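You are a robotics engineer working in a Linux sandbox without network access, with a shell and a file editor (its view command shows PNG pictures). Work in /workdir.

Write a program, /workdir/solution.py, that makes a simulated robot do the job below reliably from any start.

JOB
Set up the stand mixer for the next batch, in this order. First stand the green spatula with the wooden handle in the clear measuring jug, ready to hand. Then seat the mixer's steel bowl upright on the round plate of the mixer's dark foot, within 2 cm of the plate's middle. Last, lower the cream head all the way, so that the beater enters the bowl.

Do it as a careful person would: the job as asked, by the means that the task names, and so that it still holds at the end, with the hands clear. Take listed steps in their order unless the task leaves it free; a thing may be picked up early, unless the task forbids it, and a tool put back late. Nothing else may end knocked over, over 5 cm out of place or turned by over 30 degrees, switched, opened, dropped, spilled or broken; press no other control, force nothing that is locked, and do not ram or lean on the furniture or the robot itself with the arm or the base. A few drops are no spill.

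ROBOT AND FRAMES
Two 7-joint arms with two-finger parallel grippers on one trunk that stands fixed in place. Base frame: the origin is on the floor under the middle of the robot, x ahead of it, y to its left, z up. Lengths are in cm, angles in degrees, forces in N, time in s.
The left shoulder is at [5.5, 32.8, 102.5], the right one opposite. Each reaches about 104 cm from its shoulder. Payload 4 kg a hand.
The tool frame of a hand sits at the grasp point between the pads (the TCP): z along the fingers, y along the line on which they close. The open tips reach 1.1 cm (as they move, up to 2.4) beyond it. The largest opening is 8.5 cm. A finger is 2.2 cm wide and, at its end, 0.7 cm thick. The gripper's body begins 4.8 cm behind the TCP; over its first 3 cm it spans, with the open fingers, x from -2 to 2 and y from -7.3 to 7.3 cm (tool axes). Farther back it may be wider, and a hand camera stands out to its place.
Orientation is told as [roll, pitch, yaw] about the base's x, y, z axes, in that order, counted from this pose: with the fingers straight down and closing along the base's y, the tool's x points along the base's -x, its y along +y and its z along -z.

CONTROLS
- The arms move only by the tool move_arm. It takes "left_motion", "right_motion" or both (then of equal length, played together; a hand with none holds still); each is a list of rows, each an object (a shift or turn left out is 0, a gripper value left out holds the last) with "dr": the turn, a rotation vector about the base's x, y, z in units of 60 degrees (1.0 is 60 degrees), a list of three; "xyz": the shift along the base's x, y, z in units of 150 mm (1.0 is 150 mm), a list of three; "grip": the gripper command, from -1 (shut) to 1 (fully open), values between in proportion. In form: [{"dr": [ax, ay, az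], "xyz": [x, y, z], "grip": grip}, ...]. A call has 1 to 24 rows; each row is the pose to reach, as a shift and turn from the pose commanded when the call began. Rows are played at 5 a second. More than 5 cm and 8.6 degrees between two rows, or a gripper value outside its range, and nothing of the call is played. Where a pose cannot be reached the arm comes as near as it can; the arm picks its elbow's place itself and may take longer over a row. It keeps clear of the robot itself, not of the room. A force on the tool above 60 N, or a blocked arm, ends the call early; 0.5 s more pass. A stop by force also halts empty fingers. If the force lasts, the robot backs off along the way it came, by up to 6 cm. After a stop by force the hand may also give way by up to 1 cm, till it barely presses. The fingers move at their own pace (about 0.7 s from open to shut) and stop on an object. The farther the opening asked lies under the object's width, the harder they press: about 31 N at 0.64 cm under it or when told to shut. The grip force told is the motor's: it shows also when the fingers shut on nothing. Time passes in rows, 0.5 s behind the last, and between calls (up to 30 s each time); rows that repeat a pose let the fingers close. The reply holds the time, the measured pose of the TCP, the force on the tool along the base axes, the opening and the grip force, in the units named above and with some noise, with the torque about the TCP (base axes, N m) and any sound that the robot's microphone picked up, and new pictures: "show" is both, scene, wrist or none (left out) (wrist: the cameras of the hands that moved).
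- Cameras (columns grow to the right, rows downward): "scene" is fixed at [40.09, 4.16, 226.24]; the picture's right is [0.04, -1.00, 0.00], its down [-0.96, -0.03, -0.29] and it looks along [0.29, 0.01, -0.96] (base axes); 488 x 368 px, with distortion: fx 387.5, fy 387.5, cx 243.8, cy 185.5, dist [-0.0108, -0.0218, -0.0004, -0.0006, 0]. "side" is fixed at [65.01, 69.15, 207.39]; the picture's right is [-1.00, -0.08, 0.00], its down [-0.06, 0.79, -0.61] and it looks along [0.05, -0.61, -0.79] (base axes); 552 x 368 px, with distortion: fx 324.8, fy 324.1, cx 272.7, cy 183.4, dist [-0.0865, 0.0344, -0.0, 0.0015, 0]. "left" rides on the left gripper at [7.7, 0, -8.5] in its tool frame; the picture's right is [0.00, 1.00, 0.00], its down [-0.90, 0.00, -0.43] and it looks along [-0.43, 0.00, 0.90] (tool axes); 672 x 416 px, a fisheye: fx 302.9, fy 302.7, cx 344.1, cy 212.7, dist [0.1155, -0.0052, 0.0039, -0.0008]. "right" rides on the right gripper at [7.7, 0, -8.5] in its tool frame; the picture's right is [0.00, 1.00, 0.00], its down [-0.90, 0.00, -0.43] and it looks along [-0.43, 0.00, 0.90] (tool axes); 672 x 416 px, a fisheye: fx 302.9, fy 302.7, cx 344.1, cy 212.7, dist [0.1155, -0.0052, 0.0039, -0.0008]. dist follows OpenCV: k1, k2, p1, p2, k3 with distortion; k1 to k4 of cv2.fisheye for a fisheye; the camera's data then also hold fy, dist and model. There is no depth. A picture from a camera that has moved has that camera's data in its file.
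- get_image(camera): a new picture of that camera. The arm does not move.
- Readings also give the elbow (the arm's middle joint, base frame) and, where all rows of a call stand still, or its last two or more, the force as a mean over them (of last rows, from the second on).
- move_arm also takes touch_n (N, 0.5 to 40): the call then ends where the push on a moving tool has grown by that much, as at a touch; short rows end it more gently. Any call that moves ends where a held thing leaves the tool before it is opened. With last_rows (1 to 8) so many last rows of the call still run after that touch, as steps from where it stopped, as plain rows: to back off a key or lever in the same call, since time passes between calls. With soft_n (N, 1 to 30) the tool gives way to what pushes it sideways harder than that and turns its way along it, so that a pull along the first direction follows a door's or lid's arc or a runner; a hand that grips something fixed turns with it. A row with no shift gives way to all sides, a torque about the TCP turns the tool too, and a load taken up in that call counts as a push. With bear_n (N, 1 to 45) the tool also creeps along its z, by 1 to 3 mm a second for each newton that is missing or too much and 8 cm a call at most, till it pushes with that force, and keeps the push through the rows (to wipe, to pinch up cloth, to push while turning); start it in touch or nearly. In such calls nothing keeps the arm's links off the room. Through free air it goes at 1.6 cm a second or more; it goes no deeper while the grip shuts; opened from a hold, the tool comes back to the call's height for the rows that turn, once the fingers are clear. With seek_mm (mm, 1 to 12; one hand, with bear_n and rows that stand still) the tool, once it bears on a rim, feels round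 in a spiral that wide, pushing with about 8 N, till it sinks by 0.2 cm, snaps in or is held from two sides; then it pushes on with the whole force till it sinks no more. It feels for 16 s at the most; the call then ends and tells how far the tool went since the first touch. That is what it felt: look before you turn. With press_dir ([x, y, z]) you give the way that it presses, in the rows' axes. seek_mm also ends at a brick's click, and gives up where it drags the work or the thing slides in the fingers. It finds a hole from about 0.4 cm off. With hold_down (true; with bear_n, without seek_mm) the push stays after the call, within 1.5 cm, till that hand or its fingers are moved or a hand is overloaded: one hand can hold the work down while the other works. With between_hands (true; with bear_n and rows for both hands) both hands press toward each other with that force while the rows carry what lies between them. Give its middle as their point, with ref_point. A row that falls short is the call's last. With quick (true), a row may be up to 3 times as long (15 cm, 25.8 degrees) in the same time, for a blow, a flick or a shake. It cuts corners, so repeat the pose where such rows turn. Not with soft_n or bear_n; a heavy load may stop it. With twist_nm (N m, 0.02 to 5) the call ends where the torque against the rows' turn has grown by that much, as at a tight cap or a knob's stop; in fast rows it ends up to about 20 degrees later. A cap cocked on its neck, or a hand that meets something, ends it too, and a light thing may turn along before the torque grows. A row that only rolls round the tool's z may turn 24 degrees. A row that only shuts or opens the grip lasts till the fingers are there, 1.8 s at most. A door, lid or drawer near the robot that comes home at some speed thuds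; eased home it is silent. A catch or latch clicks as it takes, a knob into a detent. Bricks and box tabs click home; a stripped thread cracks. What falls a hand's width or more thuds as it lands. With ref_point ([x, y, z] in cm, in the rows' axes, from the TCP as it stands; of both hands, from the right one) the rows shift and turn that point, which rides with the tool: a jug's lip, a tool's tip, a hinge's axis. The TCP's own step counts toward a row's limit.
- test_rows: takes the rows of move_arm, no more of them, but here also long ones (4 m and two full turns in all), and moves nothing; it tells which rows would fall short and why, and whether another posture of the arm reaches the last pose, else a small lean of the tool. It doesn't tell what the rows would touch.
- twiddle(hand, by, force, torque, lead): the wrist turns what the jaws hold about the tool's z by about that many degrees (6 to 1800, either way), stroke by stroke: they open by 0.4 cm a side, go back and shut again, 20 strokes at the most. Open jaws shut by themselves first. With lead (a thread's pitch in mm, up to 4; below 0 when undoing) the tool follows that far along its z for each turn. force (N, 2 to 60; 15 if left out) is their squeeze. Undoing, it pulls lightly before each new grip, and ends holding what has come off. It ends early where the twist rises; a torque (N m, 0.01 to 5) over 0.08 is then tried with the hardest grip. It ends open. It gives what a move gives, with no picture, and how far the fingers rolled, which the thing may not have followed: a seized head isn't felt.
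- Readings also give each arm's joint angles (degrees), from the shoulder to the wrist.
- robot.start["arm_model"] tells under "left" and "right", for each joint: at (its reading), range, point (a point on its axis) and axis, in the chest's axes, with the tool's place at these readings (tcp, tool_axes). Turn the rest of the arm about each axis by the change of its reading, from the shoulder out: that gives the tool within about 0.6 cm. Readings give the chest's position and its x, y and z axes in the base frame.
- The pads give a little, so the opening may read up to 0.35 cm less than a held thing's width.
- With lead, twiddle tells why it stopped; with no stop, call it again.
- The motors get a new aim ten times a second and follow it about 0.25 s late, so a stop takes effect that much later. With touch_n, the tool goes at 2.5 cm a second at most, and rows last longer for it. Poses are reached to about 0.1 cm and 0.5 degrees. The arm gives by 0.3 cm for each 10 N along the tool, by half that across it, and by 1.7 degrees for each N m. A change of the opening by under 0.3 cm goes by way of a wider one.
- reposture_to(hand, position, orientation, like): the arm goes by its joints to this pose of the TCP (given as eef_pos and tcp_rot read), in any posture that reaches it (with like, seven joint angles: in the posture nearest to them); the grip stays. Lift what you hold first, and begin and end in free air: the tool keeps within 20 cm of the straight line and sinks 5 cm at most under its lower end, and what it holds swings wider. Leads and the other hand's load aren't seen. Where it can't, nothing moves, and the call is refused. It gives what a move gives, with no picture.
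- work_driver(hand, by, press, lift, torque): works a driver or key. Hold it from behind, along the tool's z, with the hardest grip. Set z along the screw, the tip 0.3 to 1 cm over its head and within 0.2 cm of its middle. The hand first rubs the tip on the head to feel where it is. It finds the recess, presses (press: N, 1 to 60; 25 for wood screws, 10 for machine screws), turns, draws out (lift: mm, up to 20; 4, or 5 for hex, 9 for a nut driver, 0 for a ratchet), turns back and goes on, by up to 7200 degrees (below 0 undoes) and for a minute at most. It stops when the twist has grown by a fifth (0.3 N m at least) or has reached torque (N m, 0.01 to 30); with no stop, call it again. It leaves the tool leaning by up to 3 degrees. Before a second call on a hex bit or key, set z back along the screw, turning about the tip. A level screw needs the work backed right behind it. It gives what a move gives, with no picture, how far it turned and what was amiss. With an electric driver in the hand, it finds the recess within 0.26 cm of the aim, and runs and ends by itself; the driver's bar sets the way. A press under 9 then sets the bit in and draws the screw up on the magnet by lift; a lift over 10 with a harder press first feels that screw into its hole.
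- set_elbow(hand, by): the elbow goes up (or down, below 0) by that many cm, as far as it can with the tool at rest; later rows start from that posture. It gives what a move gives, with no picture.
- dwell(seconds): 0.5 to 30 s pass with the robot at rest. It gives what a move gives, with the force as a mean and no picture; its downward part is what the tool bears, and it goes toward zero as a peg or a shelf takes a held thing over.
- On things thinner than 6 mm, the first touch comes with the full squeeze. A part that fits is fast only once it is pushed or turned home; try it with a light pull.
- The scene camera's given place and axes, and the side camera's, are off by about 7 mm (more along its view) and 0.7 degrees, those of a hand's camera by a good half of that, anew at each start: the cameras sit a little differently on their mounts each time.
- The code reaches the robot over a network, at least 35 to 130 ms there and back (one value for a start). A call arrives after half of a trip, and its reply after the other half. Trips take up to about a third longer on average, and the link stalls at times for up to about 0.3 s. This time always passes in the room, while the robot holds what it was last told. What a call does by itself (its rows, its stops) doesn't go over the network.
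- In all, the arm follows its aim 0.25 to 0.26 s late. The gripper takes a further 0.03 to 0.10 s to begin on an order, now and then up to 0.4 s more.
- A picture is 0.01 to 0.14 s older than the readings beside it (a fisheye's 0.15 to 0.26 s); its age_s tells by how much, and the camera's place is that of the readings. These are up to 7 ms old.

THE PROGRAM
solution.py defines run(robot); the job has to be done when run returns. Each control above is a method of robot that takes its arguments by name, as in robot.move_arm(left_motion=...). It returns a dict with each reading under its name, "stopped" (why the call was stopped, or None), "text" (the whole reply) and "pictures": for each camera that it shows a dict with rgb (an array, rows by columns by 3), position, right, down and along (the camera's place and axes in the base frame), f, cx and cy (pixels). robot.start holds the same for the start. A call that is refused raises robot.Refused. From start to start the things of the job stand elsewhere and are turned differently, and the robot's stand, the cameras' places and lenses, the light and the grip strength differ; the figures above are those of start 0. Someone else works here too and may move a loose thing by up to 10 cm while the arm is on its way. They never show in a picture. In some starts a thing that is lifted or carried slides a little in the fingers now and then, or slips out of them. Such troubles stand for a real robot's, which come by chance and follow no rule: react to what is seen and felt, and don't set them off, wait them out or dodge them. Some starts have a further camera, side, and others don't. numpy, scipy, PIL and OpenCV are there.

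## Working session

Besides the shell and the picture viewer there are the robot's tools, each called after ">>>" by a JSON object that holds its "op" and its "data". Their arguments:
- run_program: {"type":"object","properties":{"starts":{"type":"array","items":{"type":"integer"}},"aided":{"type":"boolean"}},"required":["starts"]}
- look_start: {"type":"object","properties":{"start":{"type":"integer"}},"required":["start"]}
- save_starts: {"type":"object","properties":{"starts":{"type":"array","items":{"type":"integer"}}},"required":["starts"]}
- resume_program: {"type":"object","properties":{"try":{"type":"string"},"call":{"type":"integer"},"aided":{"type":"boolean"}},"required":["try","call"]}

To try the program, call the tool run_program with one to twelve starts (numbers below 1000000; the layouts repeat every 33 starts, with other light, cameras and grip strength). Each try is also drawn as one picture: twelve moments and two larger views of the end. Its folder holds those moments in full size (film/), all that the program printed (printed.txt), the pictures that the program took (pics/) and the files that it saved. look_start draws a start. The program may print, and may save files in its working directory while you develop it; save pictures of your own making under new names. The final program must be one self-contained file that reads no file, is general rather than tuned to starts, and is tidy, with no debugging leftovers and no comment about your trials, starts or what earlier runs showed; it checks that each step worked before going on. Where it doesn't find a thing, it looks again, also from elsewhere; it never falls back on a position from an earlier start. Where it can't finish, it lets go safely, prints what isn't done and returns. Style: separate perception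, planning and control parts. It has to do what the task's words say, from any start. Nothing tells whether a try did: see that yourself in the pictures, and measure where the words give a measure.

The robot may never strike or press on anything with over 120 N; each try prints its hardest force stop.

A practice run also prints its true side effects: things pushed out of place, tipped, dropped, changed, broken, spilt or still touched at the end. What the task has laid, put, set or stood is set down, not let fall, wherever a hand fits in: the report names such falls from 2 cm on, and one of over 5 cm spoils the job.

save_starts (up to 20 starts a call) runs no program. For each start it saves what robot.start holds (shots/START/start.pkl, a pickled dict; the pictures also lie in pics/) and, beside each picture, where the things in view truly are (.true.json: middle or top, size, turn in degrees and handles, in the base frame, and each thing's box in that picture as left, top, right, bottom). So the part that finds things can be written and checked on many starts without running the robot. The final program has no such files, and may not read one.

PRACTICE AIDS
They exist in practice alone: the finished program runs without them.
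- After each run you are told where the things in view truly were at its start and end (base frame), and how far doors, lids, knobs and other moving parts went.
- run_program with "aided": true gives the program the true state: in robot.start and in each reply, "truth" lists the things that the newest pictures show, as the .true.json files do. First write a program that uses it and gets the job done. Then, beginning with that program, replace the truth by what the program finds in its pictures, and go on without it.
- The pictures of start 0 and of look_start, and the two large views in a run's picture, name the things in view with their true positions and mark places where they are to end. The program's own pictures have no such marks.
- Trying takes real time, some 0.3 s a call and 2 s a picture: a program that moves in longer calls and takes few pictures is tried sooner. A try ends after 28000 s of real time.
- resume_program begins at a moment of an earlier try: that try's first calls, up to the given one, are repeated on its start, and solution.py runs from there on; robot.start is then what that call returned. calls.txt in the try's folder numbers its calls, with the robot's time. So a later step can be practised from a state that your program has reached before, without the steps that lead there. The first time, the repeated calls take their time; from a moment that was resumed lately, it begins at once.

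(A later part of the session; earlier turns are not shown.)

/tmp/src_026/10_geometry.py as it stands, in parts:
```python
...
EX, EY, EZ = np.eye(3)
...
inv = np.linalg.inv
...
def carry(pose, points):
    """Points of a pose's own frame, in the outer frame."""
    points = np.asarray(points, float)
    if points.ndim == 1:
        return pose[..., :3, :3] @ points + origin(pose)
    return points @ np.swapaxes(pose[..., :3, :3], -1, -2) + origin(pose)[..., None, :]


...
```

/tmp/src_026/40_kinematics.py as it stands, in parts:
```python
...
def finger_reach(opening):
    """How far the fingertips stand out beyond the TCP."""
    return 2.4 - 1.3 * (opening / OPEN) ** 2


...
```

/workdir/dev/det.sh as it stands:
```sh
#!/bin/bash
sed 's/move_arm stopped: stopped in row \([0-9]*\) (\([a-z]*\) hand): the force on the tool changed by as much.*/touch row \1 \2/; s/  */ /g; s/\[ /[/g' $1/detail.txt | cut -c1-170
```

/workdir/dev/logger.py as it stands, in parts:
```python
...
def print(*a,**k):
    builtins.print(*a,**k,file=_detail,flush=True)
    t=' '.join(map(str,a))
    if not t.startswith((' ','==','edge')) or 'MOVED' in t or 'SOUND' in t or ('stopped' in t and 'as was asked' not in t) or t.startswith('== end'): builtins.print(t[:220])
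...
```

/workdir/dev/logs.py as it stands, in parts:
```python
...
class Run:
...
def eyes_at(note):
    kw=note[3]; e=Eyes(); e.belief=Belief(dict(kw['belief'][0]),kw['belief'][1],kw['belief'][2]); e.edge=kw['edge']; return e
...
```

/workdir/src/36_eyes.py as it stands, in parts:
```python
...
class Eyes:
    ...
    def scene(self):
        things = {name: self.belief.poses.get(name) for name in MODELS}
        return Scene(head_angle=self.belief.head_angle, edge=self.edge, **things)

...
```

```bash
cd /workdir; dev/det.sh runs/026_start82 | head -330; cat dev/watch.py
```

```text
== survey call 0 t=0 cpu=0
 find mixer v4+4 True s0.57 1.4s [72.54 -4.67 90. ] yaw -0 tilt 0 err [-0.16 0.33 -0. ] 0.1deg
 find bowl v4+4 True s0.53 1.6s [73.43 25.61 90. ] yaw -5 tilt 0 err [-0.01 0.06 -0. ] 4.6deg
 find bag v4+4 True s0.51 1.2s [89.03 -60.96 90.07] yaw -1 tilt 0 
 map_room bag v4+4 s0.51 1.8s [89.03 -60.96 90.07] yaw -1 tilt 0 
 jug_places v4+4 s0.00 4.5s [[72.09 -37.44] [78.33 -52.52] [79.89 42.04] [101.15 12.68]] 
 spot_jug jug v8+4 True s0.26 0.2s [72.14 -37.64 90.01] yaw 2 tilt 0 err [-0.26 0.36 0.01] 0.0deg
== stand_spatula call 26 t=47 cpu=11
 find spatula v12+4 True s0.56 4.0s [52.56 -15.75 90.72] yaw 82 tilt 0 err [-0.24 0.15 0.07] 0.3deg
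 track jug v12+4 True s0.21 0.5s [72.31 -37.67 89.96] yaw -0 tilt 0 err [-0.09 0.33 -0.04] 0.0deg
 track spatula v16+1 True s0.64 0.2s [52.8 -15.87 90.7 ] yaw 82 tilt 0 err [0. 0.03 0.05] 0.2deg
 track spatula v17+1 True s0.64 0.2s [52.81 -15.89 90.69] yaw 82 tilt 0 err [0.01 0.01 0.04] 0.2deg
 track spatula v18+1 True s0.61 0.2s [52.8 -15.87 90.69] yaw 82 tilt 0 err [0. 0.03 0.04] 0.2deg
 in_hand spatula v19+1 s0.57 0.2s [52.83 -15.86 96.14] yaw 82 tilt 1 err [0.03 0.04 0.04] 0.0deg
 track jug v20+4 False s0.12 0.4s [72.32 -37.85 89.97] yaw 0 tilt 0 err [-0.08 0.15 -0.03] 0.0deg
 track jug v24+4 False s0.13 0.5s [72.32 -37.85 89.97] yaw 0 tilt 0 err [-0.08 0.15 -0.03] 0.0deg
 track jug v28+4 False s0.11 0.4s [72.32 -37.85 89.97] yaw 0 tilt 0 err [-0.08 0.15 -0.03] 0.0deg
 jug_places v32+3 s0.00 2.6s [[72.31 -37.8 ] [80.38 42.16] [101.07 16.15] [76.26 -53.68]] 
 spot_jug jug v35+4 True s0.19 0.4s [72.41 -37.82 90.03] yaw 3 tilt 0 err [0.01 0.18 0.03] 0.0deg
Trouble: the jug had to be found anew.
== stand_spatula call 77 t=110 cpu=26
 track jug v39+4 True s0.16 0.5s [72.46 -37.82 90.02] yaw 3 tilt 0 err [0.06 0.18 0.02] 0.0deg
 in_hand spatula v43+4 s0.38 2.0s [71.93 -37.35 122.28] yaw -67 tilt 88 err [0.03 0.05 0.28] 0.0deg
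 stays jug v43+4 True s0.18 0.4s [72.54 -37.8 90.01] yaw 3 tilt 0 err [0.14 0.2 0.01] 0.0deg
 in_hand spatula v47+4 s0.42 2.6s [72.08 -37.12 121.73] yaw -120 tilt 90 err [0.08 0.08 0.13] 0.0deg
 stays jug v47+4 True s0.18 0.4s [72.6 -37.8 90. ] yaw 3 tilt 0 err [0.2 0.2 0. ] 0.0deg
 [97] touch row 7 right
 stays jug v51+3 False s0.19 0.3s [72.6 -37.8 90. ] yaw 3 tilt 0 err [0.2 0.2 0. ] 0.0deg
Trouble: the blade isn't seen and felt to be on the jug's floor.
== stand_spatula call 103 t=152 cpu=34
 track jug v54+4 True s0.15 0.4s [72.52 -37.81 90.03] yaw 4 tilt 0 err [0.12 0.19 0.03] 0.0deg
 [110] move_arm stopped: stopped in row 15 (right hand): the held thing left the tool; the commanded pose is now the measured one
Trouble: the right arm stopped: stopped in row 15 (right hand): the held thing left the tool; the commanded pose is now the measured one.
== stand_spatula call 112 t=167 cpu=35
 find spatula v58+4 True s0.53 3.5s [58.57 -28.11 90.63] yaw 96 tilt 0 shifted [-0.15 -5.71 0.63] err [-0.13 0.09 -0.02] 0.2deg
 track jug v58+4 True s0.18 0.4s [72.44 -37.9 90.03] yaw 4 tilt 0 err [0.04 0.1 0.03] 0.0deg
 track spatula v62+1 True s0.62 0.3s [58.69 -28.15 90.67] yaw 96 tilt 0 err [-0.01 0.05 0.02] 0.0deg
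 track spatula v63+1 True s0.61 0.3s [58.7 -28.13 90.67] yaw 96 tilt 0 err [0. 0.07 0.02] 0.1deg
 track spatula v64+1 True s0.56 0.3s [58.73 -28.16 90.67] yaw 96 tilt 0 err [0.03 0.04 0.02] 0.2deg
Trouble: the spatula isn't in the fingers.
== stand_spatula call 138 t=207 cpu=42
 find spatula v65+4 True s0.53 3.8s [59. -28.04 90.67] yaw 101 tilt 0 err [-0.1 0.06 0.02] 0.5deg
 track jug v65+4 True s0.19 0.4s [72.43 -37.89 90.02] yaw 4 tilt 0 err [0.03 0.11 0.02] 0.0deg
 track spatula v69+1 True s0.64 0.1s [59.08 -28.14 90.67] yaw 102 tilt 0 err [-0.02 -0.04 0.02] 0.5deg
 track spatula v70+1 True s0.63 0.1s [59.09 -28.21 90.68] yaw 102 tilt 0 err [-0.01 -0.11 0.03] 0.5deg
 track spatula v71+1 True s0.60 0.1s [59.08 -28.23 90.69] yaw 102 tilt 0 err [-0.02 -0.13 0.04] 0.5deg
 [157] move_arm stopped: stopped in row 2 (right hand): the held thing left the tool; the commanded pose is now the measured one
Trouble: the right arm stopped: stopped in row 2 (right hand): the held thing left the tool; the commanded pose is now the measured one.
== stand_spatula call 159 t=240 cpu=48
 find spatula v72+4 True s0.54 4.9s [59.04 -28.2 90.65] yaw 102 tilt 0 err [-0.06 0.1 -0. ] 0.1deg
 track jug v72+4 True s0.19 0.5s [72.5 -37.91 90.01] yaw 4 tilt 0 err [0.1 0.09 0.01] 0.0deg
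 track spatula v76+1 True s0.62 0.2s [59.11 -28.21 90.66] yaw 102 tilt 0 err [0.01 0.09 0.01] 0.2deg
 track spatula v77+1 True s0.63 0.2s [59.07 -28.25 90.66] yaw 102 tilt 0 err [-0.03 0.05 0.01] 0.2deg
 track spatula v78+1 True s0.60 0.1s [59.04 -28.29 90.67] yaw 102 tilt 0 err [-0.06 0.01 0.02] 0.1deg
 in_hand spatula v79+1 s0.60 0.3s [59.17 -28.41 96.44] yaw 102 tilt 0 err [0.07 -0.21 0.24] 0.2deg
 [182] touch row 3 right
Trouble: the spatula can't be stood in the jug with this grip.
== stand_spatula call 184 t=286 cpu=57
 find spatula v80+4 True s0.57 5.1s [56.09 -19.32 90.63] yaw 82 tilt 0 err [-0.01 -0.02 -0.02] 0.4deg
 track jug v80+4 True s0.18 0.5s [72.52 -37.93 90. ] yaw 4 tilt 0 err [0.12 0.07 0. ] 0.0deg
 track spatula v84+1 True s0.63 0.3s [56.13 -19.29 90.64] yaw 82 tilt 0 err [0.03 0.01 -0.01] 0.5deg
 track spatula v85+1 True s0.62 0.3s [56.12 -19.2 90.65] yaw 83 tilt 0 err [0.02 0.1 -0. ] 0.5deg
 track spatula v86+1 True s0.60 0.2s [56.11 -19.23 90.64] yaw 82 tilt 0 err [0.01 0.07 -0.01] 0.5deg
 in_hand spatula v87+1 s0.58 0.2s [56.04 -19.23 96.15] yaw 82 tilt 1 err [-0.06 0.07 0.05] 0.7deg
 track jug v88+4 True s0.15 0.5s [72.84 -38.36 90.04] yaw 12 tilt 0 err [0.44 -0.36 0.04] 0.0deg
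 [217] move_arm stopped: stopped in row 13 (right hand): the held thing left the tool; the commanded pose is now the measured one
Trouble: the right arm stopped: stopped in row 13 (right hand): the held thing left the tool; the commanded pose is now the measured one.
== stand_spatula call 219 t=344 cpu=69
Trouble: the left arm can't get to where it is needed.
== stand_spatula call 219 t=344 cpu=74
Trouble: the left arm can't get to where it is needed.
== stand_spatula call 219 t=344 cpu=79
Trouble: the left arm can't get to where it is needed.
== stand_spatula call 219 t=344 cpu=83
 find spatula v92+4 True s0.52 3.7s [60.92 -29.6 90.69] yaw 92 tilt 0 shifted [0.41 -5.95 0.69] err [0.12 -0.1 0.04] 0.1deg
 track jug v92+4 True s0.19 0.4s [72.73 -38.25 89.99] yaw 12 tilt 0 err [0.33 -0.25 -0.01] 0.0deg
 track spatula v96+1 True s0.60 0.2s [60.97 -29.68 90.71] yaw 92 tilt 0 err [0.17 -0.18 0.06] 0.3deg
 track spatula v97+1 True s0.60 0.2s [60.99 -29.7 90.7 ] yaw 92 tilt 0 err [0.19 -0.2 0.05] 0.3deg
 track spatula v98+1 True s0.57 0.2s [60.99 -29.73 90.67] yaw 92 tilt 0 err [0.19 -0.23 0.02] 0.3deg
 [247] move_arm stopped: stopped in row 2 (right hand): the held thing left the tool; the commanded pose is now the measured one
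Trouble: the right arm stopped: stopped in row 2 (right hand): the held thing left the tool; the commanded pose is now the measured one.
== stand_spatula call 249 t=409 cpu=90
 find spatula v99+4 True s0.52 3.6s [61. -29.66 90.69] yaw 91 tilt 0 err [0.2 -0.16 0.04] 0.6deg
 track jug v99+4 True s0.20 0.4s [72.74 -38.26 89.98] yaw 12 tilt 1 err [0.34 -0.26 -0.02] 0.0deg
 track spatula v103+1 True s0.60 0.2s [61.01 -29.65 90.69] yaw 90 tilt 0 err [0.21 -0.15 0.04] 0.4deg
 track spatula v104+1 True s0.61 0.3s [60.98 -29.73 90.7 ] yaw 90 tilt 0 err [0.18 -0.23 0.05] 0.5deg
 track spatula v105+1 True s0.58 0.2s [60.97 -29.8 90.68] yaw 91 tilt 0 err [0.17 -0.3 0.03] 0.5deg
 [268] move_arm stopped: stopped in row 2 (right hand): the held thing left the tool; the commanded pose is now the measured one
Trouble: the right arm stopped: stopped in row 2 (right hand): the held thing left the tool; the commanded pose is now the measured one.
== stand_spatula call 270 t=442 cpu=97
 find spatula v106+4 True s0.53 3.7s [61.3 -29.4 90.68] yaw 92 tilt 0 err [0.1 -0.2 0.03] 0.1deg
 track jug v106+4 True s0.19 0.4s [72.77 -38.28 89.98] yaw 12 tilt 1 err [0.37 -0.28 -0.02] 0.0deg
 track spatula v110+1 True s0.60 0.2s [61.29 -29.47 90.7 ] yaw 92 tilt 0 err [0.09 -0.27 0.05] 0.1deg
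 track spatula v111+1 True s0.59 0.3s [61.3 -29.49 90.71] yaw 92 tilt 0 err [0.1 -0.29 0.06] 0.2deg
 track spatula v112+1 True s0.58 0.2s [61.27 -29.56 90.69] yaw 92 tilt 0 err [0.07 -0.36 0.04] 0.3deg
 in_hand spatula v113+1 s0.59 0.2s [61.41 -29.49 95.99] yaw 93 tilt 0 err [0.11 -0.49 -0.11] 0.4deg
 [293] touch row 3 right
Trouble: the spatula can't be stood in the jug with this grip.
== stand_spatula call 295 t=482 cpu=104
 find spatula v114+4 True s0.56 4.1s [55.5 -29.29 90.66] yaw 73 tilt 0 err [0.1 -0.19 0.01] 0.4deg
 track jug v114+4 True s0.20 0.4s [72.72 -38.3 89.98] yaw 13 tilt 1 err [0.32 -0.3 -0.02] 0.0deg
 track spatula v118+1 True s0.63 0.2s [55.23 -29.03 90.68] yaw 73 tilt 0 err [-0.17 0.07 0.03] 0.2deg
 track spatula v119+1 True s0.62 0.2s [55.25 -28.97 90.67] yaw 73 tilt 0 err [-0.15 0.13 0.02] 0.1deg
 track spatula v120+1 True s0.61 0.2s [55.27 -28.98 90.67] yaw 73 tilt 0 err [-0.13 0.12 0.02] 0.1deg
 in_hand spatula v121+1 s0.59 0.2s [55.34 -29.08 96.16] yaw 73 tilt 1 err [-0.06 0.02 0.06] 0.4deg
 track jug v122+4 True s0.24 0.5s [72.61 -37.9 89.97] yaw 13 tilt 1 err [0.21 0.1 -0.03] 0.0deg
 in_hand spatula v126+4 s0.35 2.2s [72.6 -37.88 122.31] yaw -54 tilt 82 err [-0.1 0.02 0.31] 0.0deg
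 in_hand spatula v130+4 s0.42 2.2s [72.1 -37.16 121.75] yaw -107 tilt 90 err [0. 0.04 0.25] 0.0deg
 [338] touch row 7 right
 [342] touch row 1 right
 find spatula v137+4 True s0.41 4.2s [75.48 -40.99 102.92] yaw 130 tilt 68 shifted [3.02 -3.3 -1.03] err [0.08 0.21 0.22] 0.0deg
 track jug v137+4 True s0.19 0.4s [72.47 -37.89 89.94] yaw 14 tilt 1 err [0.17 0.11 -0.06] 0.0deg
== seat_bowl call 355 t=572 cpu=125
 find mixer v141+4 True s0.56 1.6s [72.76 -4.82 89.91] yaw 0 tilt 0 err [0.06 0.18 -0.09] 0.0deg
 find bowl v141+4 True s0.52 1.1s [73.41 25.55 90.02] yaw 1 tilt 0 err [-0.02 0.16 0.01] 0.7deg
 track bowl v145+4 True s0.54 0.7s [73.41 25.5 90.03] yaw 1 tilt 0 err [-0.02 0.13 0.02] 1.3deg
 see_bowl_handle bowl v145+4 s0.00 0.3s [73.43 25.5 90.04] yaw 4 tilt 0 err [-0.02 0.21 0.04] 4.1deg
 track bowl v149+1 True s0.59 0.1s [73.45 25.36 90.03] yaw 5 tilt 0 err [0.01 0.08 0.03] 4.5deg
 track bowl v150+1 True s0.60 0.2s [73.39 25.41 90.02] yaw 5 tilt 0 err [-0.06 0.15 0.02] 4.8deg
 track bowl v151+1 True s0.55 0.1s [73.41 25.35 90.03] yaw 5 tilt 0 err [-0.03 0.08 0.03] 4.9deg
 in_hand bowl v152+4 s0.56 0.7s [73. 25.32 92.33] yaw 3 tilt 1 err [-0.04 0.14 0.03] 5.0deg
 track mixer v152+4 True s0.55 0.9s [72.74 -4.96 89.89] yaw 0 tilt 0 err [0.04 0.04 -0.11] 0.0deg
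 in_hand bowl v156+4 s0.61 0.8s [70.67 14.59 97.54] yaw -33 tilt 0 err [0.09 0.15 0.04] 5.6deg
 track mixer v156+4 True s0.47 1.0s [72.76 -4.94 89.88] yaw -0 tilt 0 err [0.06 0.06 -0.12] 0.1deg
 in_hand bowl v160+4 s0.59 0.8s [68.35 5.72 97.59] yaw -62 tilt 0 err [0.07 -0.03 -0.01] 2.7deg
 track mixer v160+4 True s0.47 1.0s [72.87 -4.91 89.87] yaw -0 tilt 0 err [0.17 0.09 -0.13] 0.1deg
 in_hand bowl v164+4 s0.63 0.8s [70.44 -0.17 97.49] yaw -61 tilt 0 err [0.09 -0. 0.09] 3.6deg
 track mixer v164+4 True s0.47 1.0s [72.86 -4.91 89.87] yaw -0 tilt 0 err [0.16 0.09 -0.13] 0.1deg
 in_hand bowl v168+4 s0.58 0.8s [72.35 -3.96 95.6 ] yaw -61 tilt 0 err [0.13 0.08 0.09] 3.7deg
 track mixer v168+4 True s0.62 0.9s [72.86 -4.86 89.87] yaw -0 tilt 0 err [0.16 0.14 -0.13] 0.1deg
 [406] touch row 1 left
 track bowl v172+1 True s0.63 0.1s [72.41 -4.15 94.09] yaw -61 tilt 0 err [0.16 0.04 -0.01] 3.6deg
 find mixer v173+4 True s0.54 1.2s [72.83 -4.9 89.86] yaw 0 tilt 0 err [0.13 0.1 -0.14] 0.0deg
 find bowl v173+4 True s0.52 1.1s [72.36 -4.1 94.07] yaw -60 tilt 0 err [0.15 0.1 -0.03] 5.0deg
== lower_head call 418 t=655 cpu=146
 find mixer v177+4 True s0.54 1.2s [72.83 -4.89 89.86] yaw 0 tilt 0 err [0.13 0.11 -0.14] 0.0deg
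 see_head v177+4 s0.00 0.7s 50.0 
 track mixer v181+4 True s0.44 1.0s [72.87 -4.92 89.87] yaw 0 tilt 0 err [0.17 0.08 -0.13] 0.1deg
 track bowl v181+4 True s0.52 0.5s [72.4 -4.06 94.08] yaw -60 tilt 0 err [0.2 0.12 -0.03] 5.3deg
 track mixer v185+4 True s0.43 1.0s [72.85 -4.91 89.87] yaw 0 tilt 0 err [0.15 0.09 -0.13] 0.1deg
 track bowl v185+4 True s0.52 0.6s [72.39 -4.01 94.08] yaw -60 tilt 1 err [0.18 0.16 -0.03] 5.3deg
 [443] touch row 11 right
 see_head v189+4 s0.00 0.8s 0.0 
 see_head v193+4 s0.00 0.8s 0.0 
Done: the spatula stands in the jug, the bowl is on the plate and the head is down.
== end call 456 t=714 cpu=155 pictures 197

# ---------------- dev: log what the real Eyes see (and, in aided runs, their error)
def _err(e,n):
    if not LOG.truth: return ''
    sc=truth_scene(list(LOG.truth.values())); a,b=getattr(e.scene(),n,None),getattr(sc,n,None)
    if a is None or b is None: return ''
    d=origin(a)-origin(b)
    if n=='bowl': d=carry(a,vec(1.85,0,7.5))-carry(b,vec(1.85,0,7.5))
    ang=abs(wrapped(yaw_of(a)-yaw_of(b)))/DEG if n!='jug' and abs(a[2,0])<.8 else 0
    return f'err {d} {ang:.1f}deg'+(' <<<<<<' if norm(d)>1.2 or ang>12 else '')
def _watch(meth):
    f=getattr(Eyes,meth)
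    def g(self,*a):
        views=next(x for x in a if isinstance(x,list)); name=a[0] if isinstance(a[0],str) else {'see_bowl_handle':'bowl','map_room':'bag','spot_jug':'jug'}.get(meth,'')
        LOG.note(meth+' '+name,views,args=[x for x in a if x is not views],belief=(self.belief.poses,self.belief.covariance,self.belief.head_angle),edge=self.edge)
        old=self.belief.poses.get(name); self.last=0; t=time.process_time()
        r=f(self,*a); new=self.belief.poses.get(name); out=''
        if new is not None: out=f'{origin(new)} yaw {yaw_of(new)/DEG:.0f} tilt {np.arccos(min(abs(new[2,2]),1))/DEG:.0f}'
        if old is not None and new is not None and norm(origin(new)-origin(old))>1: out+=f' shifted {origin(new)-origin(old)}'
        if meth=='see_head': out=f'{self.belief.head_angle/DEG:.1f}'
        if meth=='jug_places': out=str(np.array(r)[:,:2]).replace('\n','')
        print(f'  {meth} {name} v{views[0].number}+{len(views)} {r if isinstance(r,(bool,np.bool_)) else ""} s{self.last:.2f} {time.process_time()-t:.1f}s {out} {_err(self,name) if name else ""}')
        return r
    setattr(Eyes,meth,g)
for _m in ('find','track','map_room','jug_places','see_bowl_handle','in_hand','see_head','stays','spot_jug'): _watch(_m)
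_follow,_accept=Eyes.follow,Eyes.accept
def _f(self,*a): r=_follow(self,*a); self.last=r[1]; return r
def _a(self,n,f,s): self.last=max(s,self.last); return _accept(self,n,f,s)
Eyes.follow,Eyes.accept=_f,_a
import os as _os
if NO_SIDE:
    _init=Rig.__init__
    def _i(self,robot): _init(self,robot); self.fixed_cameras=['scene']
    Rig.__init__=_i
```

```bash
cd /workdir; cat > dev/w2.py <<'E'
exec(open('/workdir/dev/why_lib.py').read())
r=Run('026_start82')
for vn in (18,64,71,78,86,98,105,112,120):
    note=[n for n in r.notes if n[0]=='track spatula' and n[1][0]==vn][0]
    e=eyes_at(note); sp=e.scene().spatula; tool=r.raw[vn]['tools']['right']
    rel=inv(sp)@tool; tips=carry(tool,EZ*finger_reach(1.8))
    print(vn,'own',r.raw[vn]['own'],'tips in spatula',carry(inv(sp),tips).round(2),'z',tips[2].round(2),'tool z in sp',rel[:3,2].round(2),'tool y',rel[:3,1].round(2))
E
OMP_NUM_THREADS=1 python3 dev/w2.py; grep -n "SPATULA" src/30_models.py src/20_shapes.py src/40_kinematics.py src/50_motion.py; cat runs/026_start82/calls.txt | sed -n 130,160p | cut -c1-260
```

```text
18 own [4.38] tips in spatula [-7.02  0.02 -0.22] z 90.47 tool z in sp [ 0.18  0.   -0.98] tool y [-0.  1.  0.]
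64 own [2.79] tips in spatula [-6.93  0.27  0.38] z 91.04 tool z in sp [ 0.17 -0.4  -0.9 ] tool y [-0.    0.91 -0.41]
71 own [4.46] tips in spatula [-3.04 -0.    0.03] z 90.7 tool z in sp [-0.5   0.   -0.87] tool y [0. 1. 0.]
78 own [4.41] tips in spatula [-3.1  -0.01  0.04] z 90.7 tool z in sp [-0.5  -0.   -0.87] tool y [-0.  1. -0.]
86 own [4.42] tips in spatula [-7.    0.05 -0.32] z 90.32 tool z in sp [ 0.17 -0.   -0.99] tool y [ 0.  1. -0.]
98 own [4.44] tips in spatula [ 2.11  0.11 -0.23] z 90.47 tool z in sp [-0.25  0.   -0.97] tool y [ 0. -1. -0.]
105 own [4.37] tips in spatula [ 2.    0.01 -0.26] z 90.43 tool z in sp [-0.26  0.   -0.97] tool y [-0. -1. -0.]
112 own [4.4] tips in spatula [ 2.    0.17 -0.29] z 90.42 tool z in sp [-0.26 -0.01 -0.97] tool y [ 0.01 -1.    0.01]
120 own [4.49] tips in spatula [-6.87 -0.01 -0.24] z 90.43 tool z in sp [ 0.17  0.   -0.99] tool y [-0.  1.  0.]
src/20_shapes.py:27:SPATULA_HALF, SPATULA_MID = 13.3, 0.65
src/20_shapes.py:28:SPATULA_TIP = EX * SPATULA_HALF
src/20_shapes.py:61:    tip = carry(spatula, SPATULA_TIP)
src/40_kinematics.py:163:SPATULA_BALLS = np.array([(x, 0, 0, 1.0) for x in np.arange(-12.4, 4, 2.0)]
src/40_kinematics.py:167:LOADS = {"spatula": SPATULA_BALLS, "bowl": BOWL_BALLS}
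src/40_kinematics.py:199:        found += [("spatula", box(scene.spatula, (-SPATULA_HALF, -1, -0.7), (3.5, 1, 0.7))),
src/40_kinematics.py:200:                  ("spatula", box(scene.spatula, (3.5, -2.7, -0.7), (SPATULA_HALF, 2.7, 0.7)))]
src/40_kinematics.py:201:        extents.append(placed(scene.spatula, SPATULA_BALLS))
130 194.9 s move_arm
131 194.9 s get_image
132 196.2 s move_arm
133 197.2 s move_arm
134 201.1 s move_arm
135 201.1 s get_image
136 202.6 s move_arm
137 203.8 s move_arm
138 207.3 s move_arm
139 209.6 s reposture_to
140 211.5 s reposture_to
141 213.3 s reposture_to
142 213.4 s get_image
143 213.6 s get_image
144 213.7 s get_image
145 213.8 s get_image
146 219.3 s move_arm
147 221.6 s reposture_to
148 223.7 s reposture_to
149 225.8 s reposture_to
150 225.8 s get_image
151 227.0 s move_arm
152 227.1 s get_image
153 228.2 s move_arm
154 232.0 s move_arm
155 232.1 s get_image
156 233.4 s move_arm
157 235.6 s move_arm
158 236.8 s move_arm
159 240.3 s move_arm
160 242.6 s reposture_to
```

```bash
cd /workdir; cat src/30_models.py; cat src/50_motion.py
```

```text
# ======================================================================================
# Perception: how the things look
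# ======================================================================================

AROUND = unit(np.array([side for side in itertools.product((-1, 0, 1), repeat=3) if any(side)]))


class Body:
    """A convex piece of a thing, whose silhouette shows as an edge of the given look."""

    def __init__(self, points, look, clear=False, pose=np.eye(4)):
        self.look, self.clear, self.window = look, clear, None
        self.points = carry(pose, points[ConvexHull(points).vertices])
        sides = AROUND @ pose[:3, :3].T
        self.planes = np.c_[sides, -(self.points @ sides.T).max(0)]

    def curve(self, eye):
        """The silhouette seen from `eye`, counterclockwise."""
        towards = unit(self.points - eye)
        ahead = towards.mean(0)
        seen = towards @ frame(eye, ahead, np.roll(ahead, 1) * [1, -1, 1] + 0.01)[:3, :3]
        if seen[:, 2].min() < 0.05:
            return self.points[:0]
        order = ConvexHull(seen[:, :2] / seen[:, 2:]).vertices[::-1]
        return self.points[np.r_[order, order[0]]]

    def blocks(self, eye, points):
        """Whether the piece stands between the eye and each of the points."""
        at_eye = self.planes[:, :3] @ eye + self.planes[:, 3] + 0.45
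        at_point = points @ self.planes[:, :3].T + self.planes[:, 3] + 0.45
        crossing = at_eye / (at_eye - at_point + 1e-9)
        enters = np.where(at_eye > 0, np.where(at_point < 0, crossing, 2), 0).max(1)
        leaves = np.where((at_eye <= 0) & (at_point > 0), crossing, 1).min(1)
        return enters < leaves


@dataclass
class Ring:
    """A level circle on a thing; with `window`, it shows only through that other ring."""
    radius: float
    height: float
    look: str
    window: object = None
    clear = True

    def curve(self, eye):
        return circle(self.radius, self.height)

    def lets_see(self, eye, points):
        part = (self.height - points[:, 2:]) / (eye[2] - points[:, 2:])
        return (eye[2] > self.height) & (norm((points + (eye - points) * part)[:, :2]) < self.radius - 0.3)


def rounded(corners, radius):
    """Points on a solid that is grown by `radius` from the given corners."""
    return (np.array(corners, float)[:, None] + radius * AROUND).reshape(-1, 3)


def prism(profile, half_width):
    """The corners of a solid with this (x, z) profile."""
    return [(x, y, z) for x, z in profile for y in (-half_width, half_width)]


def slab(outline, half_thickness):
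    """The corners of a flat piece with this (x, half width) outline."""
    return np.array([(x, side * y, z) for x, y in outline for side in (-1, 1)
                     for z in (-half_thickness, half_thickness)])


def revolved(profile, count=32):
    return np.vstack([circle(radius, height, count) for radius, height in profile])


@cache
def mixer_model(head_angle):
    corners = [(x, y, 0) for x in (-7.05, 20.8) for y in (-9.1, 9.1)]
    foot = np.vstack([revolved([(2.6, 0.2), (3.2, 1.0), (3.2, 2.4), (2.8, 3.3), (1.8, 3.7)], 16) + corner
                      for corner in corners])
    column = rounded(prism([(13.75, 2), (21.2, 2), (21.2, 21.9), (13.75, 21.9)], 4.4), 1.0)
    housing = rounded(prism([(1.4, 1), (-26.6, 1), (-26.6, 6.3), (-21.2, 10.85), (1.4, 10.85)], 5.2), 1.0)
    hub = revolved([(4.25, -2.3), (4.25, -0.1)], 24) - EX * 20.65
    bar = rounded([BAR - EY * BAR_HALF, BAR + EY * BAR_HALF], 0.5)
    head = head_pose(np.eye(4), head_angle)
    return [Body(foot, "dark"), Body(column, "dark"), Ring(PLATE_RADIUS, PLATE_TOP, "bright"),
            Body(housing, "cream", pose=head), Body(hub, "dark", pose=head), Body(bar, "dark", pose=head)]


FIRST_HEAD_PIECE = 3
RIM = Ring(BOWL_RADIUS, BOWL_HEIGHT, "line")
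MODELS = {
    "mixer": mixer_model(HEAD_RAISED),
    "bowl": [RIM, Ring(4.4, 1.1, "line", RIM),
             Body(revolved([(4.5, 0.1), (6.8, 2.3), (8.35, 4.3), (9.3, 7.0), (9.8, 10), (BOWL_RADIUS, BOWL_HEIGHT)]),
                  "step")],
    "jug": [Ring(4.05, 0.15, "thread"), Ring(JUG_RADIUS, JUG_HEIGHT, "faint"),
            Body(revolved([(5.05, 0.1), (JUG_RADIUS, JUG_HEIGHT)]), "faint", clear=True)],
    "spatula": [Body(slab([(3.0, 1.1), (4.4, 2.0), (6.4, 2.6), (12.5, 2.7), (13.3, 1.6)], 0.2), "green", True),
                Body(slab([(-13.4, 0.3), (-13.0, 0.7), (-12, 0.9), (2.9, 0.7)], 0.35), "brown", True)],
    "bag": [Body(np.array(prism([(-6.8, 0), (6.8, 0), (6.8, 29.6), (-6.8, 29.6)], 12.8)), "brown")],
}


def finger_pieces(opening):
    """Convex pieces, in the tool frame, that cover the fingers as the hand's camera sees them."""
    half, tip = opening / 2, finger_reach(opening)
    pad = [(half, tip), (half + 0.8, tip), (half + 1.5, tip - 3), (half, tip - 4.5)]
    links = [(half + 0.2, tip - 4.6), (half + 2.6, tip - 4.9), (half / 2 + 4, -7), (half / 2 + 4, -9.5), (0.6, -9.5)]
    pieces = [np.array([(x * depth, side * y, z) for y, z in outline for x in (-1, 1)])
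              for outline, depth in ((pad, 1.1), (links, 1.6)) for side in (-1, 1)]
    return pieces + [np.array([(x, y, z) for x in (-2, 2) for y in (-4, 4) for z in (-6.4, -9)])]


# ======================================================================================
# Planning: postures and routes
# ======================================================================================

@dataclass
class Leg:
    """A straight move of the tool, with one goal for each candidate."""
    name: str
    goal: np.ndarray
    space: Space
    steps: int = 1


@dataclass
class Plan:
    """The chosen candidate: its tool poses by name, and the postures that the arm passes."""
    cost: float
    poses: dict
    postures: np.ndarray
    opening: float

    def stretch(self, first, last):
        names = list(self.poses)
        return [self.poses[name] for name in names[names.index(first):names.index(last) + 1]]


def cost_of(plan):
    return plan.cost if plan else np.inf


def shortfall(value, wanted):
    return np.maximum(1 - value / wanted, 0) ** 2


def stations(legs, pick):
    """The tool poses along the legs for some of the candidates, each with its space."""
    for before, leg in zip(legs[:1] + legs, legs):
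        for step in range(1, leg.steps + 1):
            yield between(before.goal[pick], leg.goal[pick], step / leg.steps), leg.space


def crowding(legs, pick, begun):
    """The cost of the hand's nearness to things along the legs; infinite where it would touch.

    A move that is begun may use up part of its margins, so that a small correction doesn't undo it."""
    least, free = np.full((len(pick), 3), 50.0), np.ones(len(pick), bool)
    for tool, space in stations(legs, pick):
        if free.any():
            least[free] = np.minimum(least[free], space.hand_gaps(tool[free], pick[free]))
            free = (least > np.array([0, -0.4, -0.4]) * begun).all(1)
    return np.where(free, shortfall(least, np.array([1.0, 1.5, 3.0])) @ [3, 3, 4], np.inf)


def rehearse(q, legs, pick):
    """Follow the legs from the given postures as the arm would: the costs, and the postures passed."""
    arm = legs[0].space.arm
    strain, passed = np.zeros(len(q)), [q]
    for tool, space in stations(legs, pick):
        q, arrived = arm.solve(q, tool, 3)
        points, jerk = arm.forward(q)[1], np.abs(q - passed[-1]).max(1)
        gap = space.link_gap(points)
        here = (4 * shortfall(arm.slack(q), 25 * DEG) + 3 * shortfall(np.abs(q[:, 5]), 25 * DEG)
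                + 4 * shortfall(gap, 5) + 3 * shortfall(points[:, 3, 2] - arm.shoulder[2], 25)
                + 2 * shortfall(norm(points[:, 3, :2]), 24) + (jerk / (20 * DEG)) ** 2)
        strain = np.maximum(strain, np.where(arrived & (gap > 0) & (jerk < 35 * DEG), here, np.inf))
        passed.append(q)
    return strain, np.stack(passed[1:], 1)


def best_plan(posture, legs, dislike, stay, dead_ends):
    """The best candidate and a posture to begin it in (with `stay`, the present one), or None."""
    arm, best = legs[0].space.arm, None
    if stay:
        here = np.repeat(arm.forward(posture[None])[0], len(dislike), 0)
        dislike = dislike + 5 * norm(difference(here, legs[0].goal)[1])
        legs = [Leg("here", here, Space(arm, [])), replace(legs[0], steps=4)] + legs[1:]
    usable = np.logical_and.reduce([arm.reaches(leg.goal) for leg in legs] + [np.isfinite(dislike)])
    order = np.flatnonzero(usable)
    order = order[np.argsort(dislike[order], kind="stable")]
    for first in range(0, len(order), 150):
        pick = order[first:first + 150]
        if best and (dislike[pick[0]] + 0.5 + first / 600 > best.cost):
            break
        cost = dislike[pick] + crowding(legs, pick, stay)
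        good = np.argsort(cost)[:60]
        good = good[cost[good] < (best.cost if best else np.inf)]
        if not len(good):
            continue
        q = np.tile(posture, (len(good), 1, 1))
        if not stay:
            q = np.concatenate([q, arm.seeds(legs[0].goal[pick[good]], max(9, 200 // len(good)))], 1)
        good = np.repeat(good, q.shape[1])
        q, arrived = arm.solve(q.reshape(-1, 7), legs[0].goal[pick[good]], 14)
        if not arrived.any():
            continue
        q, pick, cost = q[arrived], pick[good[arrived]], cost[good[arrived]]
        strain, passed = rehearse(q, legs, pick)
        cost = cost + strain + 0.25 * norm(q - posture)
        for dead_end in () if stay else dead_ends:
            cost += 8 * shortfall(norm(q - dead_end), 1.5)
        top = cost.argmin()
        if cost[top] < (best.cost if best else np.inf):
            poses = {leg.name: leg.goal[pick[top]] for leg in legs[stay:]}
            best = Plan(cost[top], poses, passed[top], legs[int(stay)].space.opening)
    return best


def traced(before, last):
    """The nodes on the way from node 0 to the last one, given each node's predecessor."""
    route = [last]
    while route[0]:
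        route.insert(0, before[route[0]])
    return route


def plan_route(space, start, goal, risk=None):
    """Postures that lead through free air from start to goal, or None.

    With `risk`, a function of the load's place, routes along which that is low are preferred."""
    arm, rng = space.arm, np.random.default_rng(0)
    ends = np.array([start, goal])
    end_gaps, end_tools = space.gap(ends), arm.forward(ends)[0]
    drawn = np.array([carry(end_tools, -EZ * 12), origin(end_tools) + EZ * 12]).reshape(-1, 3)
    escapes = np.tile(end_tools, (2, 1, 1))
    escapes[:, :3, 3] = drawn
    spread = rng.uniform(0.1, 0.9, (700, 1)) * rng.normal(size=(700, 7))
    nodes = np.vstack([arm.solve(np.tile(ends, (2, 1)), escapes, 8)[0],
                       start + (goal - start) * rng.uniform(-0.3, 1.3, (700, 1)).clip(0, 1) + spread])
    nodes = nodes[arm.slack(nodes) > 3 * DEG]
    nodes = np.vstack([ends, nodes[space.gap(nodes) > 3][:260]])

    def toll(a, b):
        """The cost of going straight from one posture to another; infinite where it isn't free."""
        q = np.linspace(a, b, int(np.abs(b - a).max() / (2.5 * DEG)) + 2)
        tool = arm.forward(q)[0]
        travel = norm(origin(tool)[:, None] - origin(end_tools)) + 10 * norm(q[:, None] - ends)
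        wanted, gap = (end_gaps - 0.4 + 0.15 * travel).min(1), space.gap(q)
        if (gap < np.minimum(wanted, 1.5)).any():
            return np.inf
        danger = risk(carry(tool, space.load[:, :3].mean(0))).mean() if risk else 0
        return norm(b - a) * (1 + danger) + np.maximum(np.minimum(wanted, 4) - gap, 0).max() + 0.2

    # Stretches are checked only when the cheapest route takes them; unchecked ones grow dearer with time.
    tolls, known = norm(nodes[:, None] - nodes) + 0.2, np.zeros((len(nodes), len(nodes)), bool)
    for attempt in range(800):
        lengths, before = dijkstra(np.where(known, tolls, tolls * (1 + attempt / 80)), indices=0,
                                   return_predecessors=True)
        if np.isinf(lengths[1]):
            break
        route = traced(before, 1)
        fresh = [pair for pair in zip(route, route[1:]) if not known[pair]]
        if not fresh:
            return nodes[route]
        for a, b in fresh:
            tolls[a, b] = tolls[b, a] = toll(nodes[a], nodes[b])
            known[a, b] = known[b, a] = True
    return None
```

```bash
cd /workdir; for d in runs/0*; do f=$d/printed.txt; [ -f $f ] && n=$(grep -c "left the tool" $f) && echo "$d $(grep 'Trouble.*left the tool' $f | sed 's/.*in row \([0-9]*\) (\([a-z]*\).*/\1\2/' | tr '\n' ' ')"; done; grep -h "Trouble" runs/02[0-9]*/printed.txt | sed 's/in row [0-9]*//' | cut -c1-110 | sort | uniq -c | sort -rn
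```

```text
runs/010_start14 
runs/010_start8 
runs/011_start14 3left 
runs/011_start19 2right Trouble: the right arm stopped: stopped (right hand): the held thing left the tool; the commanded pose is now the measured one. Trouble: the right arm stopped: stopped (right hand): the held thing left the tool; the commanded pose is now the measured one. 
runs/011_start20 2right 
runs/013_start16 2right 12right 1right 
runs/019_start19 12right 12right 
runs/019_start21 7right 
runs/020_start20 2right 20right 
runs/022_start34 7left 
runs/023_start40 Trouble: the left arm stopped: stopped (left hand): the held thing left the tool; the commanded pose is now the measured one. 
runs/023_start43 6right 
runs/023_start78 Trouble: the left arm stopped: stopped (left hand): the held thing left the tool; the commanded pose is now the measured one. 
runs/026_start70 14right 
runs/026_start82 15right 2right 13right 2right 2right 
     72 Trouble: the bowl can't be found.
     25 Trouble: the bowl doesn't show where it is expected.
      9 Trouble: the right arm stopped: stopped  (right hand): the held thing left the tool; the commanded pose is now
      8 Trouble: the spatula can't be stood in the jug with this grip.
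      5 Trouble: the bowl has slid in the fingers.
      4 Trouble: the left arm can't get to where it is needed.
      4 Trouble: the bowl is no longer where it was.
      4 Trouble: the bowl can't be brought to the plate with this grip.
      3 Trouble: the spatula is no longer where it was.
      2 Trouble: the spatula isn't in the fingers.
      2 Trouble: the left arm stopped: stopped (left hand): the held thing left the tool; the commanded pose is now th
      2 Trouble: the bowl had tipped and was stood up again.
      2 Trouble: neither hand can get at the spatula.
      1 Trouble: the left hand touched something on its way.
      1 Trouble: the left arm stopped: stopped  (left hand): the held thing left the tool; the commanded pose is now t
      1 Trouble: the jug had to be found anew.
      1 Trouble: the jug doesn't show under the spatula.
      1 Trouble: the fingers met something on their way to the spatula.
      1 Trouble: the blade isn't seen and felt to be on the jug's floor.
      1 Trouble: it doesn't show how the bowl lies in the fingers.
```

```bash
cd /workdir; dev/det.sh runs/026_start79 | grep -B8 -A8 Trouble | head -80; dev/det.sh runs/026_start73 | grep -B8 -A8 Trouble | head -80;  dev/det.sh runs/026_start70 | grep -B8 -A8 Trouble | head -80
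```

```text
 find spatula v35+4 True s0.54 3.1s [83.46 -25.66 102.59] yaw 156 tilt 64 shifted [3.33 -1.45 -1.11] err [0.16 0.14 0.19] 0.0deg
 track jug v35+4 True s0.23 0.5s [78.72 -24.08 89.88] yaw -8 tilt 0 err [0.22 0.22 -0.12] 0.0deg
== seat_bowl call 85 t=132 cpu=24
 find mixer v39+4 True s0.58 1.1s [77.81 5.21 89.92] yaw -0 tilt 0 err [0.11 0.21 -0.08] 0.2deg
 find bowl v39+4 True s0.50 1.0s [69.85 32.98 89.97] yaw 0 tilt 0 err [0.22 0.21 -0.03] 0.5deg
 track bowl v43+4 True s0.50 0.5s [69.69 32.89 90.02] yaw 0 tilt 0 err [0.08 0.12 0.01] 0.5deg
 see_bowl_handle bowl v43+4 s0.00 0.2s [69.68 32.87 90.03] yaw 0 tilt 0 err [0.07 0.1 0.02] 0.3deg
 track bowl v47+1 False s0.07 0.1s [69.68 32.87 90.03] yaw 0 tilt 0 err [-4.43 6.3 0.02] 0.3deg <<<<<<
Trouble: the bowl doesn't show where it is expected.
== seat_bowl call 104 t=162 cpu=29
 find mixer v48+4 True s0.55 1.3s [77.85 5.23 89.91] yaw -0 tilt 0 err [0.15 0.23 -0.09] 0.2deg
 find bowl v48+4 True s0.52 1.0s [74.25 26.75 90.02] yaw -4 tilt 0 shifted [4.56 -6.11 -0.02] err [0.1 0.01 0.02] 4.0deg
 track bowl v52+4 True s0.52 0.6s [74.18 26.69 90.02] yaw -5 tilt 0 err [0.04 -0.09 0.02] 5.2deg
 see_bowl_handle bowl v52+4 s0.00 0.2s [74.17 26.69 90.02] yaw -6 tilt 0 err [0.02 -0.12 0.01] 6.4deg
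 track bowl v56+1 True s0.51 0.1s [73.97 26.48 90. ] yaw -7 tilt 0 err [-0.17 -0.35 -0.01] 6.8deg
 track bowl v57+1 True s0.55 0.1s [73.99 26.5 89.99] yaw -7 tilt 0 err [-0.15 -0.33 -0.01] 6.8deg
 track bowl v58+1 True s0.57 0.1s [74.09 26.52 89.99] yaw -7 tilt 0 err [-0.05 -0.31 -0.02] 6.8deg
 track spatula v17+1 True s0.65 0.2s [49.29 -3.95 90.68] yaw 77 tilt 0 err [-0.01 -0.25 0.03] 0.3deg
 track spatula v18+1 True s0.62 0.2s [49.34 -3.95 90.68] yaw 77 tilt 0 err [0.04 -0.25 0.03] 0.3deg
 in_hand spatula v19+1 s0.58 0.2s [49.38 -4.09 96.28] yaw 77 tilt 1 err [0.08 -0.29 0.08] 0.5deg
 track jug v20+4 True s0.33 0.4s [57.45 -27.86 90.02] yaw -2 tilt 0 err [-0.05 -0.16 0.02] 0.0deg
 in_hand spatula v24+4 s0.48 0.6s [56.61 -27.06 121.87] yaw -69 tilt 88 err [-0.09 0.04 0.27] 0.0deg
 stays jug v24+4 True s0.18 0.4s [57.6 -27.8 90.01] yaw -2 tilt 0 err [0.1 -0.1 0.01] 0.0deg
 in_hand spatula v28+4 s0.52 0.5s [57.16 -27.25 121.93] yaw -58 tilt 90 err [-0.14 0.05 0.33] 0.0deg
 stays jug v28+4 False s0.21 0.3s [57.64 -27.77 90.01] yaw -2 tilt 0 err [0.14 -0.07 0.01] 0.0deg
Trouble: the jug doesn't show under the spatula.
== stand_spatula call 66 t=105 cpu=21
 track jug v32+4 True s0.40 0.6s [57.66 -27.75 90. ] yaw -2 tilt 0 err [0.16 -0.05 0. ] 0.0deg
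 in_hand spatula v36+4 s0.47 0.5s [57.28 -27.54 121.63] yaw -111 tilt 90 err [-0.02 -0.04 0.13] 0.0deg
 stays jug v36+4 True s0.17 0.4s [57.7 -27.69 90.01] yaw -2 tilt 0 err [0.2 0.01 0.01] 0.0deg
 in_hand spatula v40+4 s0.49 0.5s [57.12 -27.08 121.91] yaw -92 tilt 90 err [-0.08 0.02 0.11] 0.0deg
 stays jug v40+4 True s0.17 0.3s [57.72 -27.65 90.01] yaw -2 tilt 0 err [0.22 0.05 0.01] 0.0deg
 [84] touch row 7 right
 stays jug v44+3 True s0.17 0.2s [57.72 -27.65 90.01] yaw -2 tilt 0 err [0.22 0.05 0.01] 0.0deg
 find spatula v12+4 True s0.58 2.9s [50.59 -35.52 90.65] yaw -55 tilt 0 err [-0.41 0.08 -0. ] 0.1deg
 track jug v12+4 True s0.20 0.4s [72.22 -32.55 90.13] yaw -13 tilt 0 err [-0.08 -0.15 0.13] 0.0deg
 track spatula v16+1 True s0.59 0.3s [50.72 -35.43 90.66] yaw -55 tilt 0 err [-0.28 0.17 0.01] 0.4deg
 track spatula v17+1 True s0.60 0.3s [50.74 -35.4 90.66] yaw -56 tilt 0 err [-0.26 0.2 0.01] 0.5deg
 track spatula v18+1 True s0.50 0.1s [50.74 -35.37 90.66] yaw -56 tilt 0 err [-0.26 0.23 0.01] 0.6deg
 in_hand spatula v19+1 s0.58 0.2s [50.77 -35.32 96.27] yaw -55 tilt 2 err [-0.23 0.18 0.07] 1.3deg
 track jug v20+4 True s0.18 0.4s [72.58 -32.4 90.11] yaw -12 tilt 0 err [0.28 -0. 0.11] 0.0deg
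 [51] move_arm stopped: stopped in row 14 (right hand): the held thing left the tool; the commanded pose is now the measured one
Trouble: the right arm stopped: stopped in row 14 (right hand): the held thing left the tool; the commanded pose is now the measured one.
== stand_spatula call 53 t=84 cpu=17
 find spatula v24+4 True s0.56 4.4s [60.47 -25.73 90.74] yaw -80 tilt 0 shifted [4.81 9.65 0.74] err [0.17 0.27 0.09] 0.2deg
 track jug v24+4 True s0.21 0.5s [72.64 -32.46 90.11] yaw -13 tilt 0 err [0.34 -0.06 0.11] 0.0deg
 track spatula v28+1 True s0.62 0.2s [60.22 -25.66 90.75] yaw -80 tilt 0 err [-0.08 0.34 0.1 ] 0.2deg
 track spatula v29+1 True s0.62 0.4s [60.22 -25.67 90.75] yaw -80 tilt 0 err [-0.08 0.33 0.1 ] 0.1deg
 track spatula v30+1 True s0.53 0.2s [60.17 -25.61 90.73] yaw -80 tilt 0 err [-0.13 0.39 0.08] 0.1deg
 in_hand spatula v31+1 s0.56 0.3s [60.23 -25.92 96.25] yaw -80 tilt 0 err [-0.07 0.38 0.05] 0.5deg
Trouble: the left arm can't get to where it is needed.
== stand_spatula call 77 t=123 cpu=33
 track jug v32+4 True s0.15 0.3s [72.51 -32.75 90.15] yaw -12 tilt 0 err [0.21 -0.35 0.15] 0.0deg
 in_hand spatula v36+4 s0.50 0.6s [71.99 -33.45 121.37] yaw -109 tilt 89 err [0.09 -0.05 0.57] 0.0deg
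 stays jug v36+4 True s0.21 0.3s [72.54 -32.77 90.18] yaw -12 tilt 0 err [0.24 -0.37 0.18] 0.0deg
 in_hand spatula v40+4 s0.51 0.5s [71.79 -33.28 121.93] yaw -60 tilt 90 err [0.09 0.02 0.53] 0.0deg
 stays jug v40+4 True s0.19 0.3s [72.54 -32.76 90.19] yaw -12 tilt 0 err [0.24 -0.36 0.19] 0.0deg
 [103] touch row 7 right
 stays jug v44+3 True s0.18 0.2s [72.54 -32.76 90.19] yaw -12 tilt 0 err [0.24 -0.36 0.19] 0.0deg
```

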